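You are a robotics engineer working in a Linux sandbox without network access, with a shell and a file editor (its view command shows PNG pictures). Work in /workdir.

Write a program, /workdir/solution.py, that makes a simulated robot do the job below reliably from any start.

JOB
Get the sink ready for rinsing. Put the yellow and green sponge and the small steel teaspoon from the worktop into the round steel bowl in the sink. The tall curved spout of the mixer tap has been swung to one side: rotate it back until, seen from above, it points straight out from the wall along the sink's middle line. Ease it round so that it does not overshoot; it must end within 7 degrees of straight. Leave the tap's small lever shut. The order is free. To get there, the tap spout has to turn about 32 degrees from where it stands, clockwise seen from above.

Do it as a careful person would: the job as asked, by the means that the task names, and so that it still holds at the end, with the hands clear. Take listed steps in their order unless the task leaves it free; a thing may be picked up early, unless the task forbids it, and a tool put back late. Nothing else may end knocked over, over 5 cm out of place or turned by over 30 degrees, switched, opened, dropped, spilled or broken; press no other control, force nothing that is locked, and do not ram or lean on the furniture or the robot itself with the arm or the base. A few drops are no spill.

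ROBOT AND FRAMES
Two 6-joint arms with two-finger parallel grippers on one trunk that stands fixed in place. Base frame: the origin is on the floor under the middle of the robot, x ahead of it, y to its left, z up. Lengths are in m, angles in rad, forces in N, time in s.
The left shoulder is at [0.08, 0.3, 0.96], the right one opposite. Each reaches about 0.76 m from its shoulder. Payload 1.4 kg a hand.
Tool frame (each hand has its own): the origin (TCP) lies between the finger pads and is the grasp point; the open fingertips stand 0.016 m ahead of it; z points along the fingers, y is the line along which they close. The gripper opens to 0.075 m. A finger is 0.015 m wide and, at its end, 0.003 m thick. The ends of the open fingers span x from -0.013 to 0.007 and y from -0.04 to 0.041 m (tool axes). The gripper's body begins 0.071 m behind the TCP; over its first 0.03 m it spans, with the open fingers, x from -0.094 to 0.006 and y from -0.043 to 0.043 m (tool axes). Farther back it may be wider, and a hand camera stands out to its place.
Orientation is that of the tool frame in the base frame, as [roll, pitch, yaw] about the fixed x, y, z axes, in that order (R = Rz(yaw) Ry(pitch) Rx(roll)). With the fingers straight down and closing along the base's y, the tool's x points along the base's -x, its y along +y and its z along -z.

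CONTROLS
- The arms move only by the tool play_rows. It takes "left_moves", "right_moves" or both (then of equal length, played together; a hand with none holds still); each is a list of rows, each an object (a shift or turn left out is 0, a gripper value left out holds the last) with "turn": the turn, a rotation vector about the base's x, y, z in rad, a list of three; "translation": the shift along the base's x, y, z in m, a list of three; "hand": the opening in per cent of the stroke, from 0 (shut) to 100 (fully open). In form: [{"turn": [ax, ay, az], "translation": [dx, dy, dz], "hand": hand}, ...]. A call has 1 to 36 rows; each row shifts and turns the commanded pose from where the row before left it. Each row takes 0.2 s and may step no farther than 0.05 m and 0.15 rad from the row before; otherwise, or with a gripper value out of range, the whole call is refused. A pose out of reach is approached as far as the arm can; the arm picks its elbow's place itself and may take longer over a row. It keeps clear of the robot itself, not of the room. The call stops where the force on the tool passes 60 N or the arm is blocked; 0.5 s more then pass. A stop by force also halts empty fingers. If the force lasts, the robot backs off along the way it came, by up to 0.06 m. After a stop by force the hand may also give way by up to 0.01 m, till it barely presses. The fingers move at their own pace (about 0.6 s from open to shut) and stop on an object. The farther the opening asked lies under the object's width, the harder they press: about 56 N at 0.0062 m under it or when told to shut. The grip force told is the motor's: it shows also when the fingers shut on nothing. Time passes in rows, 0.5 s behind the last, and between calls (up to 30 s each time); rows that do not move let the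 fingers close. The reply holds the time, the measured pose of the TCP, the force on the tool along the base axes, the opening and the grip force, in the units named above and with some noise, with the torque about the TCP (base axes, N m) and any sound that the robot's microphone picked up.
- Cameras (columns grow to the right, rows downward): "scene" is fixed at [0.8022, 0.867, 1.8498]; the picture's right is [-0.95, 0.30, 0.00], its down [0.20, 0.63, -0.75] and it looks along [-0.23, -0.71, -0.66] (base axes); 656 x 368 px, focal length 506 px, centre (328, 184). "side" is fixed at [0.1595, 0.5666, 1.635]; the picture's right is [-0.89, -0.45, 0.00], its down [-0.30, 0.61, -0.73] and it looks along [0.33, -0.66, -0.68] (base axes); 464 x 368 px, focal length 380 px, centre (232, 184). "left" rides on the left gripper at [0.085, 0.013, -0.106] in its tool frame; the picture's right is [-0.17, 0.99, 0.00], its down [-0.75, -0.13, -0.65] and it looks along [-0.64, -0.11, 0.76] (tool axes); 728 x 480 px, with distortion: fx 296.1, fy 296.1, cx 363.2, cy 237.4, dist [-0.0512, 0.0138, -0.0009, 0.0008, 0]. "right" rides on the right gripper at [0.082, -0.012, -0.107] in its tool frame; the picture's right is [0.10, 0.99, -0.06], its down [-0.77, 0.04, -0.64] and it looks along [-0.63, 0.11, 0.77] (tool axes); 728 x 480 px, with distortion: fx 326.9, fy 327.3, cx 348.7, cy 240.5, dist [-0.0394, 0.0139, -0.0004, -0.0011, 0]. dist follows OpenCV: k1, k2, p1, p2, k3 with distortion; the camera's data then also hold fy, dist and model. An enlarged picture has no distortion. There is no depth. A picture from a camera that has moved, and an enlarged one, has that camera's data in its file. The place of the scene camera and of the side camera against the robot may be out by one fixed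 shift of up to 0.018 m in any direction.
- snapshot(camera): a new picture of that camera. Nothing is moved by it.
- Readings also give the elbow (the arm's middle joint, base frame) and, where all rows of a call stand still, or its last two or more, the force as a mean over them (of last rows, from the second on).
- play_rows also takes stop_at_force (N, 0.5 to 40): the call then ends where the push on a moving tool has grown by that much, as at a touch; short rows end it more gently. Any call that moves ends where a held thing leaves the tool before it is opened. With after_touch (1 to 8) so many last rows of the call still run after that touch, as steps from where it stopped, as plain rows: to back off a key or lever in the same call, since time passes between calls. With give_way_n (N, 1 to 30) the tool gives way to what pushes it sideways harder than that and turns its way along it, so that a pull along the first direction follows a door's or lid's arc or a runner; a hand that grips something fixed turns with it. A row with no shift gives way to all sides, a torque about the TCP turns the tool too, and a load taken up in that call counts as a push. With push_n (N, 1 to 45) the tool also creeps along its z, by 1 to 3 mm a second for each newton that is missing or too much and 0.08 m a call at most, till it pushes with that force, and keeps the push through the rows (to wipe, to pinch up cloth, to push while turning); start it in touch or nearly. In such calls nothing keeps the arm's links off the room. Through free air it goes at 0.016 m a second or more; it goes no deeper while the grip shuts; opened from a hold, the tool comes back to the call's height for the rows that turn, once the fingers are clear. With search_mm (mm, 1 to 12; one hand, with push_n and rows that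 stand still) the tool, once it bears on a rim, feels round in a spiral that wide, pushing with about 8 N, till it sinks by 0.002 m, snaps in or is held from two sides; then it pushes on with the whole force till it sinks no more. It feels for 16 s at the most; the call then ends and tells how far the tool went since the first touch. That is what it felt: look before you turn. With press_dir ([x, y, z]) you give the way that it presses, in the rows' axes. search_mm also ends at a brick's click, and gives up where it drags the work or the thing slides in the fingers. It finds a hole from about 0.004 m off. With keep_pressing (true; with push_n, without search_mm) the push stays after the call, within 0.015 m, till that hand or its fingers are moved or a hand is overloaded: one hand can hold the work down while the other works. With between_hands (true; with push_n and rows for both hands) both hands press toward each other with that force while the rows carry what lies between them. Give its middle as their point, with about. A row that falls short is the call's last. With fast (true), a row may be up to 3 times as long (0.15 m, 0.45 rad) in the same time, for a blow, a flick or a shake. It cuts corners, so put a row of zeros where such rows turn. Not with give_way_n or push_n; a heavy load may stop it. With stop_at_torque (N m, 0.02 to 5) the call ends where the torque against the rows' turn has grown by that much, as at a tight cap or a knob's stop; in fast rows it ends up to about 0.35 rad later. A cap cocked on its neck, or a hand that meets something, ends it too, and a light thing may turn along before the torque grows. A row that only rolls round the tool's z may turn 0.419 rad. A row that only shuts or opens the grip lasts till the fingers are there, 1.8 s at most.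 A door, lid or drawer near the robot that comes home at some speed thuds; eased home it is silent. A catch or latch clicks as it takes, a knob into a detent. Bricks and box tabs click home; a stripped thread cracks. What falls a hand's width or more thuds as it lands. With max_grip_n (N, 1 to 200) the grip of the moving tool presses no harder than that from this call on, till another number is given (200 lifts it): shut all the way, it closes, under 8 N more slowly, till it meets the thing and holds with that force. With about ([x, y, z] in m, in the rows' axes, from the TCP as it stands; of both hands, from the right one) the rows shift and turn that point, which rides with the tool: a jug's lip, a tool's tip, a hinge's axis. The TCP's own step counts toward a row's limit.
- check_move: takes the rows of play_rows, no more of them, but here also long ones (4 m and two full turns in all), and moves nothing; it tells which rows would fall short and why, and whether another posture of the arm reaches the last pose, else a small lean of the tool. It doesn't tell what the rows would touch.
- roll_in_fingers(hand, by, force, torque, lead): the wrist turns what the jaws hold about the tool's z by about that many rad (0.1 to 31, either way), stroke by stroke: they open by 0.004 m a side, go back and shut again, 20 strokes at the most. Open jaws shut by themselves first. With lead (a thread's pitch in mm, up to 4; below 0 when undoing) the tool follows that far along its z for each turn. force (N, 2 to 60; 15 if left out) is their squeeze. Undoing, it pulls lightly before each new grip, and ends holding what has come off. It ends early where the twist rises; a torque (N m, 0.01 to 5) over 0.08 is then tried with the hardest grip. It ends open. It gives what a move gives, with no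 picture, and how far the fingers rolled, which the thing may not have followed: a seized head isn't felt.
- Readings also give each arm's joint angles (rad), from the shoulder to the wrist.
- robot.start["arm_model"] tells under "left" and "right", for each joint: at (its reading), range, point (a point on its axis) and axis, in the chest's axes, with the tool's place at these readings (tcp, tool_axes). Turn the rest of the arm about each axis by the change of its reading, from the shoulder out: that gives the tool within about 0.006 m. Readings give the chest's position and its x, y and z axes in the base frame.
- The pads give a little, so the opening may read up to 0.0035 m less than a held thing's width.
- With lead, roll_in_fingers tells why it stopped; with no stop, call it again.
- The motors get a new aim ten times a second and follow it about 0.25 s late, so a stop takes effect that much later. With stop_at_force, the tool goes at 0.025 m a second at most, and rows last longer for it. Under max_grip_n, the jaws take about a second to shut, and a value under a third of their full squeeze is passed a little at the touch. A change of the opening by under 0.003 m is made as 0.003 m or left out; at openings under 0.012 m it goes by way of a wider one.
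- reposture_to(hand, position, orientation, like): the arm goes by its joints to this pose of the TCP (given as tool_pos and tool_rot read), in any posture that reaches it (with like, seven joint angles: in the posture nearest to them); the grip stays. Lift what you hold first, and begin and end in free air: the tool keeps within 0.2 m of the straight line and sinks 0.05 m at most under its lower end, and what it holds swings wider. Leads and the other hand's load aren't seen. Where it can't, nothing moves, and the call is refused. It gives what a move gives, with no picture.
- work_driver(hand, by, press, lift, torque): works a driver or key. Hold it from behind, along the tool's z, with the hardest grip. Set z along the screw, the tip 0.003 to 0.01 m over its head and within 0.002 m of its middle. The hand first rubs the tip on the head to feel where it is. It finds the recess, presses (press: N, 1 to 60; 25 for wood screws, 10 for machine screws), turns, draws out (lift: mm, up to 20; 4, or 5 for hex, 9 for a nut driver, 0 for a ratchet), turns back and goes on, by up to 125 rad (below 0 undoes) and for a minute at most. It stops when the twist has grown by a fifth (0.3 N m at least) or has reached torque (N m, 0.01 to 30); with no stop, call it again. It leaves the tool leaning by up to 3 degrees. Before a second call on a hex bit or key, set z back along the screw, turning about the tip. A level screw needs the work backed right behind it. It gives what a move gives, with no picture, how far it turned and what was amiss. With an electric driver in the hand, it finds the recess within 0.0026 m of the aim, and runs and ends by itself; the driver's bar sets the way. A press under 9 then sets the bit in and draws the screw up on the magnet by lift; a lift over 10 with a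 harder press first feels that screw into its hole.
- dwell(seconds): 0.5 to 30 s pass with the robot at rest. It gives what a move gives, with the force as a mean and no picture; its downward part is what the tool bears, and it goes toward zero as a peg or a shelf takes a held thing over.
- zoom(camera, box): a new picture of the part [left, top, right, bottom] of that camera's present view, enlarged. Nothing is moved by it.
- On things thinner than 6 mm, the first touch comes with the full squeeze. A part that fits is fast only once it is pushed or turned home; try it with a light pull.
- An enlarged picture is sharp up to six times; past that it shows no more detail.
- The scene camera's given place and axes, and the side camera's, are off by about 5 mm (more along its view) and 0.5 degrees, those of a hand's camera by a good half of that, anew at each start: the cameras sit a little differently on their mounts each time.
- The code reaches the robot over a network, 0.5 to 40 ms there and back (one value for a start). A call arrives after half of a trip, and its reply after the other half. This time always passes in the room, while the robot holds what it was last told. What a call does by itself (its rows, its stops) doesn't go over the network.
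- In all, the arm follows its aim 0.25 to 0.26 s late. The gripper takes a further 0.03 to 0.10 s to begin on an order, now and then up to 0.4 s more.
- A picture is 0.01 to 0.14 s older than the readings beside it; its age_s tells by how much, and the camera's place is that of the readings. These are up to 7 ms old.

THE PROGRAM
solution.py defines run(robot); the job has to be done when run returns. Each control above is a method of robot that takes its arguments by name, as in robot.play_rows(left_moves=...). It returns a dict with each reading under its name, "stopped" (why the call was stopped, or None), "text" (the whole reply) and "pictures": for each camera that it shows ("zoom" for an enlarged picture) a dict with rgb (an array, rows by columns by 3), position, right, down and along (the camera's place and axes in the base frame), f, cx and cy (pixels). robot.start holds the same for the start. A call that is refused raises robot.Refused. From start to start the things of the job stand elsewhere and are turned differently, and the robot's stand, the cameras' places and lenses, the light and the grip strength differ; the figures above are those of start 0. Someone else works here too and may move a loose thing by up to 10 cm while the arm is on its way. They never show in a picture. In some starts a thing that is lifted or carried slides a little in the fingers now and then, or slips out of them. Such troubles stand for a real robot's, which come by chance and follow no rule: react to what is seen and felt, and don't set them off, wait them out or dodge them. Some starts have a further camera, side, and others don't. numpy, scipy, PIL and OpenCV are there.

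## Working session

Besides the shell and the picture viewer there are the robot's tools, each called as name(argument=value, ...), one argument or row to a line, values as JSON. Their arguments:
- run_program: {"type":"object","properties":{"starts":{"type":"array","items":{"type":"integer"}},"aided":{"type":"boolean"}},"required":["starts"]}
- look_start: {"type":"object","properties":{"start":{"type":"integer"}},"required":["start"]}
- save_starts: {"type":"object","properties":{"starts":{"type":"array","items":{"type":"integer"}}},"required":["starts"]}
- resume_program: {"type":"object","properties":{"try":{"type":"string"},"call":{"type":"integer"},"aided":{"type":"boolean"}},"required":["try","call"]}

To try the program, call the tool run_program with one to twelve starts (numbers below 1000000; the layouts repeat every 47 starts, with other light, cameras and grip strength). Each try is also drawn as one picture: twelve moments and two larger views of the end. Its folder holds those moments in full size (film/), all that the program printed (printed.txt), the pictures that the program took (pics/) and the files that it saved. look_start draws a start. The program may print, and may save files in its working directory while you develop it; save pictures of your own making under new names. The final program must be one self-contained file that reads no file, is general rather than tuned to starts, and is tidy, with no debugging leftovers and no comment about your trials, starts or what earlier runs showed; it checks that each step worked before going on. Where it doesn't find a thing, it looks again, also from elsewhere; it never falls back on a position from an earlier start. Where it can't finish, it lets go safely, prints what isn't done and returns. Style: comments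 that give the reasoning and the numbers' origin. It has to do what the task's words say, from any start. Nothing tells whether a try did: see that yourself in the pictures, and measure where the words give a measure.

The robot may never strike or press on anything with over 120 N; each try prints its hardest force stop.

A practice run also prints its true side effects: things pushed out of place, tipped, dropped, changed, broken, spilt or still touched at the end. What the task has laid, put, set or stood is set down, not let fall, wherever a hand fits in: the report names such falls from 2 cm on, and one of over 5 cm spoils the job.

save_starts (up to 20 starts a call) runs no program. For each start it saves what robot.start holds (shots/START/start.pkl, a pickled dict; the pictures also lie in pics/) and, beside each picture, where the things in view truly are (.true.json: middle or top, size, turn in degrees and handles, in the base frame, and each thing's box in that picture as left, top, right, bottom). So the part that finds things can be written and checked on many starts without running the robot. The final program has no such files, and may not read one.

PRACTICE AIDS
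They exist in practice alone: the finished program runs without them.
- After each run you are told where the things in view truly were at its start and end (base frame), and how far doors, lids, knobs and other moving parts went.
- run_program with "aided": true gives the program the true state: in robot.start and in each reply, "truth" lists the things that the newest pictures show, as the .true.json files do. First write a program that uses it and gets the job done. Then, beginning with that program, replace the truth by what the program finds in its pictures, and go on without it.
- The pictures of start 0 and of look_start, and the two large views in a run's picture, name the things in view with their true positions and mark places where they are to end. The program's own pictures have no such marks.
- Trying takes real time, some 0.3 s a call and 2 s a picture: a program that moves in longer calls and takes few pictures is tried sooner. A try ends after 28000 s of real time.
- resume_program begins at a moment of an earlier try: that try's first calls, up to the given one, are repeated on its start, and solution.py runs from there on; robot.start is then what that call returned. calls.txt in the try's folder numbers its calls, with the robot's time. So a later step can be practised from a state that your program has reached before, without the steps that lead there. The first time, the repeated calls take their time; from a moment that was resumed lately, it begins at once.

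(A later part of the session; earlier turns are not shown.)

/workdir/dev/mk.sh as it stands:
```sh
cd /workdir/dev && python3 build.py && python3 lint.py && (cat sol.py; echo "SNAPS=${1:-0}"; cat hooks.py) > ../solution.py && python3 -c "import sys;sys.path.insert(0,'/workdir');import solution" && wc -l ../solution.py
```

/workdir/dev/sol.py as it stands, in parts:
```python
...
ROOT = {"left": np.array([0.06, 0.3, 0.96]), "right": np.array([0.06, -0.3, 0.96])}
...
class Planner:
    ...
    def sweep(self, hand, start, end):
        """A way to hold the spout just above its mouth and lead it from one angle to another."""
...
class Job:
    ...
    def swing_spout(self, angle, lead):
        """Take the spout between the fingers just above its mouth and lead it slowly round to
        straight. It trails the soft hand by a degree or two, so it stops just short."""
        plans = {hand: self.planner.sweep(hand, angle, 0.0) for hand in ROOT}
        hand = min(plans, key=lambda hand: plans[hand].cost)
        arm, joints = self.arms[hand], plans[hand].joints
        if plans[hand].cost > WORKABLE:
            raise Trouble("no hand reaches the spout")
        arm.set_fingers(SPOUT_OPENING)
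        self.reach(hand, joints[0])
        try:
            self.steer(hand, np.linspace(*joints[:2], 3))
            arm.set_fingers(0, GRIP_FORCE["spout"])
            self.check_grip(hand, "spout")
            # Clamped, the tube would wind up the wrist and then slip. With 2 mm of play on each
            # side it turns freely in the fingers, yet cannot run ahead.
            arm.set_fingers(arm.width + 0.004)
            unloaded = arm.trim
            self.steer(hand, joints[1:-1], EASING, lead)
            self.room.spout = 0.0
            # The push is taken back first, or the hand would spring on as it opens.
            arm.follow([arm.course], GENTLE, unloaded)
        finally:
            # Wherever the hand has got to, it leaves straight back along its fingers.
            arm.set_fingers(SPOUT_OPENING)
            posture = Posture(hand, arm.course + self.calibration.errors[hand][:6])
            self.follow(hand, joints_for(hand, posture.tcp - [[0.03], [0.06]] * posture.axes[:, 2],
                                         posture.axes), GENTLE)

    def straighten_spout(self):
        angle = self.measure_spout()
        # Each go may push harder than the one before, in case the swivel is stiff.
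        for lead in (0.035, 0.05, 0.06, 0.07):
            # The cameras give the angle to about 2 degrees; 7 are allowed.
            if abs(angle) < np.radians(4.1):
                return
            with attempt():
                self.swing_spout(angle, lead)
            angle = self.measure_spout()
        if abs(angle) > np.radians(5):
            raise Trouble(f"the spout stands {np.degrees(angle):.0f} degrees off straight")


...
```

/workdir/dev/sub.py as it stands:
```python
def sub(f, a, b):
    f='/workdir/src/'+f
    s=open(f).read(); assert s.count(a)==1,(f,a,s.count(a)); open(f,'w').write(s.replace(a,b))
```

```bash
cd /workdir && cat src/g_arms.py; grep -n "def sweep" -A60 src/f_planner.py
```

```text
# ---------------------------------------------------------------- moving an arm

ROW_TIME, MOST_ROWS = 0.2, 36


def spaced(start, poses):
    """The poses, with more between those that lie over a row's 0.05 m or 0.15 rad apart."""
    result = []
    for (tcp, axes), (next_tcp, next_axes) in zip([start] + poses, poses):
        shift, turn = next_tcp - tcp, turn_of(next_axes @ axes.T)
        count = int(max(length(shift) / 0.048, length(turn) / 0.145)) + 1
        result += [(tcp + share * shift, turned(share * turn) @ axes)
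                   for share in np.arange(1, count + 1) / count]
    return result


class Arm:
    """Turns joint paths into rows. All here is as the robot reads it, without the offsets."""

    def __init__(self, robot, hand):
        self.robot, self.hand, self.reply = robot, hand, robot.start
        self.opening = self.width
        self.take_bearings()
        tcp, axes = self.pose
        camera = View(robot.start["pictures"][hand])
        self.mount = (camera.position - tcp) @ axes, axes.T @ camera.axes

    @property
    def pose(self):
        return (np.array(self.reply[self.hand + "_tool_pos"], float),
                Rotation.from_euler("xyz", self.reply[self.hand + "_tool_rot"]).as_matrix())

    @property
    def width(self):
        return self.reply[self.hand + "_width"]

    def take_bearings(self):
        # aim is what the rows add up to: the pose of the joints in course, shifted by trim.
        self.aim, self.trim = self.pose, np.zeros(6)
        self.course = joints_for(self.hand, *self.aim)

    def send(self, rows, **options):
        try:
            self.reply = self.robot.play_rows(**{self.hand + "_moves": rows}, **options)
        except self.robot.Refused as refusal:
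            raise Trouble(f"a move of the {self.hand} arm was refused: {refusal}") from refusal

    def play(self, tcps, axes):
        """Go through the poses, a row each. Two rows at the end let the arm come to rest."""
        poses = list(zip(tcps, axes))
        poses += poses[-1:] * 2
        while poses:
            poses = spaced(self.aim, poses)
            batch = poses[:MOST_ROWS]
            self.send([{"translation": (tcp - before[0]).tolist(),
                        "turn": turn_of(frame @ before[1].T).tolist()}
                       for before, (tcp, frame) in zip([self.aim] + batch, batch)])
            self.aim, done = batch[-1], len(batch)
            if self.reply["stopped"]:
                self.take_bearings()
                raise Trouble(f"the {self.hand} arm was stopped: {self.reply['stopped']}")
            if "out of reach" in self.reply["text"]:
                # A row that falls short ends the call: go on from the next one.
                self.aim = self.pose
                done = np.argmin([length(tcp - self.aim[0]) for tcp, _ in batch]) + 1
            poses = poses[done:]

    def follow(self, waypoints, speed, trim=0.0):
        """Move through joint waypoints, starting and ending gently."""
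        joints = chain([self.course, *waypoints], 0.004)
        # A radian of a joint or of the tool takes as long as 0.3 m of the tool's way.
        way = Posture(self.hand, joints)
        turns = np.maximum(length(np.diff(joints, axis=0)),
                           length(turn_of(way.axes[1:] @ flipped(way.axes[:-1]))))
        steps = np.maximum(length(np.diff(way.tcp, axis=0)), 0.3 * turns)
        clock = np.r_[0, np.cumsum(steps)] / speed
        pace = np.convolve(np.ones(int(clock[-1] / ROW_TIME) + 1), np.ones(3))
        shares = np.cumsum(pace) / pace.sum()
        posture = Posture(self.hand, xyz(*(np.interp(shares * clock[-1], clock, angles)
                                           for angles in joints.T)))
        trims = self.trim + shares[:, None] * (trim - self.trim)
        self.play(posture.tcp + trims[:, :3], turned(trims[:, 3:]) @ posture.axes)
        self.course, self.trim = joints[-1], trims[-1]

    def steer(self, waypoints, speed, lead):
        """Move through waypoints, making up on each leg for what the one before fell short.

        Friction stops the soft joints up to a centimetre off. Corrected at rest they stick
        and then jump, but corrected on the way they follow. The aim runs ahead by lead at
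        most, which limits the push: the arm gives about a millimetre for each newton or more.
        """
        trim, most = self.trim, np.repeat([lead, 4 * lead], 3)
        for waypoint in waypoints:
            self.follow([waypoint], speed, trim)
            tcp, axes = self.pose
            if length(self.aim[0] - tcp) > lead + 0.015:
                raise Trouble(f"something holds the {self.hand} hand back")
            trim = np.clip(np.r_[self.aim[0] - tcp, turn_of(self.aim[1] @ axes.T)], -most, most)

    def set_fingers(self, opening, force=200):
        self.send([{"hand": float(np.clip(100 * opening / STROKE, 0, 100))}, {}, {}, {}],
                  max_grip_n=force)
        self.opening = max(opening, self.width)
        if self.reply["stopped"]:
            self.take_bearings()

    def rise(self):
        """Straight up to 1.02 m, over any worktop, before anything is known of the room."""
        tcp, axes = self.aim
        if tcp[2] < 1.0:
            # Far out, the arm reaches that height only with the fingers tilted outward.
            shares = np.linspace(0, 1, 12)[1:]
            self.play(tcp + shares[:, None] * (1.02 - tcp[2]) * UP,
                      about("y", -shares * (0.5 if tcp[0] > 0.35 else 0.1)) @ axes)
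            self.course = joints_for(self.hand, *self.aim)
265:    def sweep(self, hand, start, end):
266-        """A way to hold the spout just above its mouth and lead it from one angle to another."""
267-        shares = np.linspace(0, 1, 6)
268-        angles = start + shares * (end - start)
269-
270-        def candidates(first, last, tilt, height, depth):
271-            askew = first[:, None] + shares * (last - first)[:, None]
272-            axes = self.sink.axes @ pointing(angles + askew, tilt[:, None])
273-            tube = height[:, None, None] * UP - SPOUT_REACH * about("z", angles)[..., 0]
274-            tcp = self.sink.to_base(tube) + depth[:, None, None] * axes[..., 2]
275-            # The hand comes and goes along its fingers.
276-            order = [0, *range(len(shares)), -1]
277-            back = 0.06 * np.r_[1, 0 * shares, 1][:, None] * axes[:, order][..., 2]
278-            joints = joints_for(hand, tcp[:, order] - back, axes[:, order])
279-            near, far = self.gaps(hand, joints, SPOUT_OPENING, spout=angles[order, None])
280-            cost = (self.strain(hand, joints).max(-1) + wish(far.min((1, 2)), 0.04, 0.012)
281-                    + wish(near.min((1, 2)), 0.012, 0.004) + wish(np.abs(askew).max(-1), 0.2, 1.1)
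282-                    + wish(np.abs(tilt - np.pi / 2), 0.15, 0.8) + wish(depth, 0.004, -0.012))
283-            return Plan(cost=cost, joints=joints)
284-
285-        return self.search(candidates, [(-1.2, 1.2), (-1.2, 1.2), (0.9, 2.2),
286-                                        (SPOUT_MOUTH + 0.022, SPOUT_BEND - 0.012), (-0.01, 0.005)])
287-
288-    def viewpoint(self, hand, mount, spots, worth, margin, earlier=()):
289-        """A posture from which the hand camera sees the spots best, unlike the earlier ones.
290-
291-        worth rates the sight of a spot by its distance and the sine of the angle of sight.
292-        """
293-        def candidates(*angles):
294-            joints = xyz(*angles)
295-            posture = Posture(hand, joints)
296-            rays = self.sink.to_base(spots) - placed(posture.tcp, posture.axes, mount[0][None])
297-            in_tool = rays @ posture.axes
298-            right, down, along = np.moveaxis(in_tool @ mount[1], -1, 0)
299-            past_fingers = in_tool @ unit(np.cross([0, 1, 0], 1.5 * FINGERTIP * UP - mount[0])) > 0
300-            seen = past_fingers & (np.abs(right) < 0.95 * along) & (np.abs(down) < 0.65 * along)
301-            cost = (self.strain(hand, joints) + 0.1 * length(joints - PARKED)
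302-                    + wish(self.clearance(hand, joints, STROKE), margin + 0.02, margin)
303-                    - 6 * np.minimum((seen * worth(length(rays), -unit(rays)[..., 2])).sum(-1), 1))
304-            for before in earlier:
305-                cost += 3 * np.exp(-length((joints - before) * [2, 1, 1, 1, 1, 0.7]))
306-            return Plan(cost=cost, joints=joints)
307-
308-        plan = self.search(candidates, [(-1.2, 1.2), (-0.8, 1), (0.9, 2.5), (0, 1.45), (-0.7, 0.7),
309-                                        (-1.4, 1.4)])
310-        if plan.cost > 6:
311-            raise Trouble(f"the {hand} hand has no free place to look from")
312-        return plan.joints
```

```bash
cd /workdir/dev && python - <<'E'
from sub import sub
sub('h_job.py','''        """Take the spout between the fingers just above its mouth and lead it slowly round to
        straight. It trails the soft hand by a degree or two, so it stops just short."""
        plans = {hand: self.planner.sweep(hand, angle, 0.0) for hand in ROOT}
''','''        """Take the spout between the fingers just above its mouth and lead it slowly round. The
        hand stops a degree short of straight and the spout trails it, so it cannot overshoot."""
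        end = np.copysign(np.radians(1), angle)
        plans = {hand: self.planner.sweep(hand, angle, end) for hand in ROOT}
''')
sub('h_job.py','self.room.spout = 0.0\n            # The push','self.room.spout = end\n            # The push')
sub('h_job.py','if abs(angle) < np.radians(4.1):','if abs(angle) < np.radians(4.6):')
E
cd .. && bash dev/mk.sh && sed -n 1,420p dev/sol.py
```

```text
undefined set() set() unused set() long []
2047 ../solution.py
"""Get the sink ready: sponge and teaspoon into the steel bowl, tap spout straight.

The sink is found in the scene camera and fixes a frame for everything else. The
worktop's speckle, seen by the scene camera and by the hand cameras, tells where
the hands truly are. Grips, releases and paths are then searched with a model of
the arms and the room, since much of the work lies at the end of their reach.

Lengths are in m, angles in rad, forces in N.
"""
import contextlib
import copy

import cv2
import numpy as np
from scipy import ndimage
from scipy.optimize import least_squares
from scipy.spatial.transform import Rotation


class Trouble(Exception):
    """A step did not work; the text says which."""


@contextlib.contextmanager
def attempt():
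    """For a step that may fail, since its caller looks at the outcome and tries again."""
    try:
        yield
    except Trouble as trouble:
        print(f"Setback: {trouble}.")


# --------------------------------------------------------------------- geometry

UP = np.array([0.0, 0.0, 1.0])


def turned(vector):
    """Rotation matrices of rotation vectors."""
    vector = np.asarray(vector, float)
    return Rotation.from_rotvec(vector.reshape(-1, 3)).as_matrix().reshape(vector.shape + (3,))


def turn_of(matrix):
    return Rotation.from_matrix(matrix).as_rotvec()


def about(axis, angle):
    """Rotation matrices about the axis "x", "y" or "z"."""
    return turned(np.asarray(angle, float)[..., None] * np.eye(3)["xyz".index(axis)])


def xyz(*parts):
    return np.stack(np.broadcast_arrays(*parts), -1).astype(float)


def dot(a, b):
    return np.einsum("...i,...i->...", a, b)


def length(vector):
    return np.sqrt(dot(vector, vector))


def unit(vector):
    return vector / np.maximum(length(vector), 1e-12)[..., None]


def flipped(matrix):
    return np.swapaxes(matrix, -1, -2)


def placed(position, axes, points):
    """Points given in a frame (or a stack of frames), in the base frame."""
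    return position[..., None, :] + points @ flipped(axes)


def combinations(*values):
    return np.stack(np.meshgrid(*values, indexing="ij"), -1).reshape(-1, len(values))


def chain(corners, step):
    """Points at most a step apart along a polyline."""
    corners = np.asarray(corners, float)
    legs = [np.linspace(a, b, int(length(b - a) / step) + 1, endpoint=False)
            for a, b in zip(corners[:-1], corners[1:])]
    return np.vstack(legs + [corners[-1:]])


def ring(count):
    """Level unit vectors all the way round."""
    angles = np.arange(count) * 2 * np.pi / count
    return xyz(np.cos(angles), np.sin(angles), 0)


def corner_distance(a, b):
    """Signed distance from a square corner, given the distances outside its two sides."""
    return np.hypot(np.maximum(a, 0), np.maximum(b, 0)) + np.minimum(np.maximum(a, b), 0)


def in_batches(score, tried):
    """Score many candidates a few hundred at a time, which keeps the arrays small."""
    return np.concatenate([score(batch) for batch in np.array_split(tried, len(tried) // 220 + 1)])


def best_on_grids(score, start, steps, rounds):
    """Maximise score by grids of five values a parameter that halve each round."""
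    best, steps = np.asarray(start, float), np.asarray(steps, float)
    offsets = combinations(*[np.arange(-2, 3)] * len(best))
    for halvings in range(rounds):
        tried = best + offsets * steps / 2 ** halvings
        scores = score(tried)
        best = tried[scores.argmax()]
    return best, scores.max()


# --------------------------------------------------------------------- the arms

# Link sizes and joint ranges as robot.start["arm_model"] gives them. The joints here
# are yaw, shoulder, elbow, wrist pitch, wrist swing and roll, signed alike for both
# arms. The forearm is cranked, so the arm is straight at an elbow angle of CRANK.
ROOT = {"left": np.array([0.06, 0.3, 0.96]), "right": np.array([0.06, -0.3, 0.96])}
SHOULDER, UPPER_ARM, FOREARM, CRANK, WRIST = 0.02, 0.264, 0.2522, 0.2402, 0.074
TCP_FROM_SWING = np.array([0.044, 0.0, 0.1663])
LOWEST = np.array([-1.5, -1.536, CRANK, -1.536, -1.536, -2.059])
HIGHEST = np.array([1.5, 2.059, 3.054, 1.536, 1.536, 2.059])
STROKE, FINGERTIP = 0.075, 0.016


class Posture:
    """Forward kinematics of one set of joint angles or a stack of them."""

    def __init__(self, hand, joints):
        yaw, shoulder, elbow, pitch, swing, roll = np.moveaxis(joints[..., None], -2, 0)
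        outward = np.concatenate([np.cos(yaw), np.sin(yaw), 0 * yaw], -1)

        def leaning(angle):
            return np.sin(angle) * outward + np.cos(angle) * UP

        self.shoulder = ROOT[hand] + SHOULDER * outward
        self.elbow = self.shoulder + UPPER_ARM * leaning(shoulder)
        self.wrist = self.elbow + FOREARM * leaning(shoulder + elbow - CRANK)
        self.forearm = leaning(shoulder + elbow)
        link = leaning(shoulder + elbow + pitch)
        self.swing = self.wrist + WRIST * link
        self.swing_axis = leaning(shoulder + elbow + pitch + np.pi / 2)
        z = np.cos(swing) * link + np.sin(swing) * np.cross(UP, outward)
        x = np.cos(roll) * self.swing_axis + np.sin(roll) * np.cross(z, self.swing_axis)
        self.axes = np.stack([x, np.cross(z, x), z], -1)
        self.tcp = self.swing + self.axes @ TCP_FROM_SWING


def joints_for(hand, tcp, axes):
    """Inverse kinematics, elbow up. Beyond reach the elbow comes out under its range."""
    x, z = axes[..., 0], axes[..., 2]
    swing = tcp - axes @ TCP_FROM_SWING - ROOT[hand]
    yaw = np.arctan2(swing[..., 1], swing[..., 0])
    cos, sin = np.cos(yaw), np.sin(yaw)
    link = np.arctan2(cos * z[..., 0] + sin * z[..., 1], z[..., 2]) % (2 * np.pi)
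    out = length(swing[..., :2]) - SHOULDER - WRIST * np.sin(link)
    up = swing[..., 2] - WRIST * np.cos(link)
    stretch = (out ** 2 + up ** 2 - UPPER_ARM ** 2 - FOREARM ** 2) / (2 * UPPER_ARM * FOREARM)
    bend = np.arccos(np.clip(stretch, -1, 1))
    shoulder = np.arctan2(out, up) - np.arctan2(FOREARM * np.sin(bend),
                                                UPPER_ARM + FOREARM * np.cos(bend))
    swing_axis = xyz(np.cos(link) * cos, np.cos(link) * sin, -np.sin(link))
    roll = np.arctan2((np.cross(z, swing_axis) * x).sum(-1), (swing_axis * x).sum(-1))
    return xyz(yaw, shoulder, CRANK + bend - np.sqrt(2 * np.maximum(stretch - 1, 0)),
               link - shoulder - bend - CRANK,
               np.arcsin(np.clip(cos * z[..., 1] - sin * z[..., 0], -1, 1)), roll)


def slack(joints):
    """How far the joint nearest to an end of its range is from it."""
    return np.minimum(joints - LOWEST, HIGHEST - joints).min(-1)


def pointing(heading, tilt, lean=0.0):
    """Tool axes: fingers down, tilted toward a heading, then leant about that heading."""
    return about("z", heading) @ about("x", lean) @ about("y", np.pi - np.asarray(tilt))


# ---------------------------------------------------------------------- cameras

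class View:
    """A picture with its camera. The columns of axes are right, down and along."""

    def __init__(self, picture):
        self.rgb = np.asarray(picture["rgb"], np.uint8)
        self.position = np.array(picture["position"], float)
        left, _, right = np.linalg.svd(xyz(picture["right"], picture["down"], picture["along"]))
        self.axes = left @ right
        self.focal = np.array([picture["f"], picture.get("fy", picture["f"])], float)
        # The given centre counts from the picture's corner, OpenCV from a pixel's middle.
        self.centre = np.array([picture["cx"], picture["cy"]], float) - 0.5
        if picture.get("dist") is not None:
            self.rgb = cv2.undistort(self.rgb, self.matrix(), np.array(picture["dist"], float))

    def matrix(self):
        return np.vstack([np.column_stack([np.diag(self.focal), self.centre]), UP])

    def posed(self, position, axes):
        view = copy.copy(self)
        view.position, view.axes = position, axes
        return view

    def pixels(self, points):
        seen = (points - self.position) @ self.axes
        slopes = seen[..., :2] / np.maximum(seen[..., 2:], 1e-4)
        return np.clip(slopes, -3, 3) * self.focal + self.centre

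    def shows(self, points):
        pixels = self.pixels(points)
        return ((pixels >= 1) & (pixels <= np.array(self.rgb.shape[1::-1]) - 2)).all(-1)

    def sample(self, points, image=None):
        """The picture (or an image of its size) at a 2-D array of points; 0 outside."""
        return lookup(self.rgb if image is None else image, self.pixels(points))

    def from_above(self, corner, shape, cell, height=0.0):
        """The picture laid on a level plane, rows along x and columns along y; 0 outside."""
        plane = np.column_stack([[0, cell, 0], [cell, 0, 0], xyz(*corner, height) - self.position])
        warp = self.matrix() @ self.axes.T @ plane
        top = cv2.warpPerspective(self.rgb, warp, tuple(int(size) for size in shape[::-1]),
                                  flags=cv2.INTER_LINEAR | cv2.WARP_INVERSE_MAP)
        rows, columns = np.ogrid[:shape[0], :shape[1]]
        top[warp[2, 0] * columns + warp[2, 1] * rows + warp[2, 2] <= 0] = 0
        return top

    def cast(self, points, height):
        """Where the sight lines through the points meet a level plane."""
        rays = points - self.position
        return self.position + rays * (height - self.position[2]) / np.minimum(rays[..., 2:], -1e-4)

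    def pixels_per_metre(self, point):
        return self.focal[0] / length(point - self.position)


def traced(view, points, tangents):
    """Where pieces of a line appear in a view, and which way they run there."""
    pixels = view.pixels(points)
    return pixels, unit(view.pixels(points + 0.001 * tangents) - pixels)


def stitched(whole, tiles):
    """One sharp view from enlarged pictures, each matched to the whole one's exposure."""
    def corners(tile):
        return (np.array([[0, 0], tile.rgb.shape[1::-1]]) - tile.centre) / tile.focal

    view = copy.copy(tiles[0])
    slopes = np.vstack([corners(tile) for tile in tiles])
    view.centre = -slopes.min(0) * view.focal
    width, height = (np.ptp(slopes, axis=0) * view.focal).astype(int)
    view.rgb = np.zeros((height, width, 3), np.uint8)
    for tile in tiles:
        x, y = np.linspace(*corners(tile), 60)[1:-1].T
        probes = tile.position + xyz(x[None], y[:, None], 1) @ tile.axes.T
        ratios = (blurred(whole.sample(probes), 1) + 1) / (blurred(tile.sample(probes), 1) + 1)
        gain = np.median(ratios[whole.shows(probes)], 0)
        size = view.focal / tile.focal
        cv2.warpAffine(np.clip(tile.rgb * gain + 0.5, 1, 255).astype(np.uint8),
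                       np.column_stack([np.diag(size), view.centre - size * tile.centre]),
                       (width, height), view.rgb, cv2.INTER_CUBIC, cv2.BORDER_TRANSPARENT)
    return view


def lookup(image, pixels):
    return cv2.remap(image, pixels.astype(np.float32), None, cv2.INTER_LINEAR)


def blurred(image, sigma):
    return cv2.GaussianBlur(np.asarray(image, np.float32), (0, 0), sigma)


def brightness(rgb):
    """Logarithmic, so contrast is the same in any light; the 12 keeps dark grain down."""
    return np.log(rgb.mean(-1, dtype=np.float32) + 12)


def gradient(image):
    return np.dstack([cv2.Sobel(image, cv2.CV_32F, 1, 0), cv2.Sobel(image, cv2.CV_32F, 0, 1)]) / 8


# ------------------------------------------------------- sink, bowl and tap spout

# The sink's frame: origin on the worktop under the tap's axis, x toward the wall, y to
# the left. The sizes were measured in rectified pictures, for a 0.9 m high worktop. The
# whole kitchen may be some percent larger or smaller, so the frame has a scale as well.
# All finding is done in this frame, where the worktop is the plane z = 0.
WORKTOP_HEIGHT, WALL, FRONT_EDGE, SIDE_WALL = 0.9, 0.0705, -0.5415, -0.92
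BASIN = (-0.2313, 0.1822, 0.2268, 0.045)      # middle in x, half sizes, corner radius
SINK_RIM = (-0.201, 0.25, 0.266, 0.018)
RIM_HEIGHT, BASIN_FLOOR = 0.002, -0.1675
# The bowl's wall as (radius, height over the basin's floor), from its middle to its lip.
BOWL_WALL = np.array([[0.0, 0.003], [0.055, 0.003], [0.087, 0.034], [0.107, 0.073],
                      [0.119, 0.1235], [0.1277, 0.124]])
# The spout: a riser, a half circle, and a short piece that points down.
SPOUT_REACH, SPOUT_BEND, SPOUT_MOUTH, SPOUT_RADIUS = 0.187, 0.2524, 0.2, 0.011


class Sink:
    """The place of the sink's frame in the base frame."""

    def __init__(self, x, y, height, yaw, scale):
        self.numbers = np.array([x, y, height, yaw, scale])
        self.origin, self.axes, self.scale = self.numbers[:3], about("z", yaw), scale

    def to_base(self, points):
        return self.origin + self.scale * np.asarray(points, float) @ self.axes.T

    def from_base(self, points):
        return (points - self.origin) @ self.axes / self.scale


def sink_under(given, fitted):
    """The Sink that takes a camera's fitted pose to the one given in the base frame."""
    yaw = turn_of(given.axes @ fitted.axes.T)[2]
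    scale = given.position[2] / (WORKTOP_HEIGHT + fitted.position[2])
    return Sink(*given.position - scale * about("z", yaw) @ fitted.position, yaw, scale)


def outside_of(shape, points):
    """Signed distance from a rounded rectangle, seen from above."""
    middle, half_x, half_y, radius = shape
    return corner_distance(np.abs(points[..., 0] - middle) - half_x + radius,
                           np.abs(points[..., 1]) - half_y + radius) - radius


def sink_edges():
    """Points and normals, 3 cm apart, on the straight edges of worktop, basin and rim."""
    lines = [[(x, -0.6, 0), (x, 0.3, 0)] for x in (WALL, FRONT_EDGE)]
    for (middle, half_x, half_y, radius), z in ((BASIN, 0), (SINK_RIM, RIM_HEIGHT)):
        for side in (-1, 1):
            lines.append([(middle + side * half_x, end * (half_y - radius), z) for end in (-1, 1)])
            lines.append([(middle + end * (half_x - radius), side * half_y, z) for end in (-1, 1)])
    points = [chain(line, 0.03) for line in lines]
    normals = [np.tile(np.cross(UP, unit(row[-1] - row[0])), (len(row), 1)) for row in points]
    return np.vstack(points), np.vstack(normals)


def search_sink(view):
    """The view, roughly posed in the sink's frame: the sink's edges are slid over a top
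    view of the room at every turn and size."""
    cell, reach = 0.006, 165
    ground = xyz(np.arange(-0.7, 2.2, cell)[None], np.arange(-1.8, 2.1, cell)[:, None],
                 WORKTOP_HEIGHT)
    slope = gradient(blurred(view.sample(ground, blurred(brightness(view.rgb), 0.8)), 0.7))
    slope *= ndimage.binary_erosion(view.shows(ground), iterations=4)[..., None]
    # An edge counts by its direction: a faint one (2 % a cell) nearly as much as a glaring one.
    slope /= np.sqrt((slope ** 2).sum(-1, keepdims=True) + 0.02 ** 2)
    points, normals = sink_edges()
    rows, columns = np.array(ground.shape[:2]) - 2 * reach
    most, sink = -np.inf, None
    for yaw in np.radians(np.arange(-60, 61, 1.5)):
        axes = about("z", yaw).astype(np.float32)
        across_x = blurred((slope @ axes[:2, 0]) ** 4 - (slope @ axes[:2, 1]) ** 4, 0.7)
        for scale in np.arange(0.86, 1.2, 0.025):
            votes = np.zeros((rows, columns), np.float32)
            cells = np.rint(scale * points @ axes.T / cell).astype(int) + reach
            for (column, row, _), normal in zip(cells, normals):
                count = np.add if abs(normal[0]) > 0.5 else np.subtract
                count(votes, across_x[row:row + rows, column:column + columns], out=votes)
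            _, top, _, (column, row) = cv2.minMaxLoc(votes)
            if top > most:
                most, sink = top, Sink(*ground[row + reach, column + reach], yaw, scale)
    return view.posed(sink.from_base(view.position), sink.axes.T @ view.axes)


def edge_profiles(view, image, points, normals, tangents, offsets):
    """The step in brightness across each edge piece at each offset; 0 where it is unseen."""
    along = np.linspace(-0.014, 0.014, 29)[:, None]
    values = np.array([view.sample(point + normal * offsets[:, None, None] + tangent * along, image)
                       for point, normal, tangent in zip(points, normals, tangents)])
    seen = ndimage.minimum_filter1d(values.min(2), 13, axis=1) > brightness(np.full(3, 0.5))
    # The mean along the edge cancels the worktop's speckle.
    return seen * np.abs(ndimage.gaussian_filter1d(values.mean(2), 1.5, axis=1, order=1))


def fit_camera(view):
    """A roughly posed, sharp view, posed exactly; and the share of edges that then agree."""
    image = brightness(view.rgb)
    points, normals = sink_edges()
    tangents = np.cross(normals, UP)

    # Wall, rim and basin run side by side, 2 to 4 cm apart: first sort out which is which.
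    step = 0.0005
    offsets = np.arange(-0.12, 0.12, step)
    steps = edge_profiles(view, image, points, normals, tangents, offsets)
    votes = ndimage.gaussian_filter1d(ndimage.maximum_filter1d(steps / (steps + 0.02), 7), 2)
    shifts = combinations(*[np.arange(-0.04, 0.04, 0.002)] * 2, [0])
    most, rough = -np.inf, None
    for yaw, scale in combinations(np.arange(-0.03, 0.03, 0.004), np.arange(0.93, 1.07, 0.005)):
        moved = ((scale * points @ about("z", yaw).T - points) * normals).sum(-1)
        cells = np.rint((moved + shifts @ normals.T - offsets[0]) / step).astype(int)
        scores = votes[np.arange(len(points)), cells].sum(-1)
        if scores.max() > most:
            most, rough = scores.max(), Sink(*shifts[scores.argmax()], yaw, scale)
    level = view = view.posed(rough.from_base(view.position), rough.axes.T @ view.axes)

    # The tap's riser joins in, since it pins the frame where the spout is measured.
    side = unit(np.cross(UP, view.position))
    for sign in (-1, 1):
        riser = xyz(0, 0, np.arange(0.11, SPOUT_BEND - 0.01, 0.015)) + sign * SPOUT_RADIUS * side
        points, normals, tangents = (np.vstack([old, new + 0 * riser]) for old, new in
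                                     ((points, riser), (normals, side), (tangents, UP)))

    def posed(change):
        turn = turned(change[3:])
        return level.posed(turn @ level.position + change[:3], turn @ level.axes)

    change = np.zeros(6)
    for reach in (0.007, 0.005, 0.003, 0.003):
        offsets = np.arange(-reach, reach, 0.0003)
        steps = edge_profiles(view, image, points, normals, tangents, offsets)
        seen = steps.min(1) > 0
        found = view.pixels(points + normals * offsets[steps.argmax(1), None])
        _, along = traced(view, points, tangents)
        across = along[:, ::-1] * [1, -1] / view.pixels_per_metre(points)[:, None]

        def misses(guess):
```

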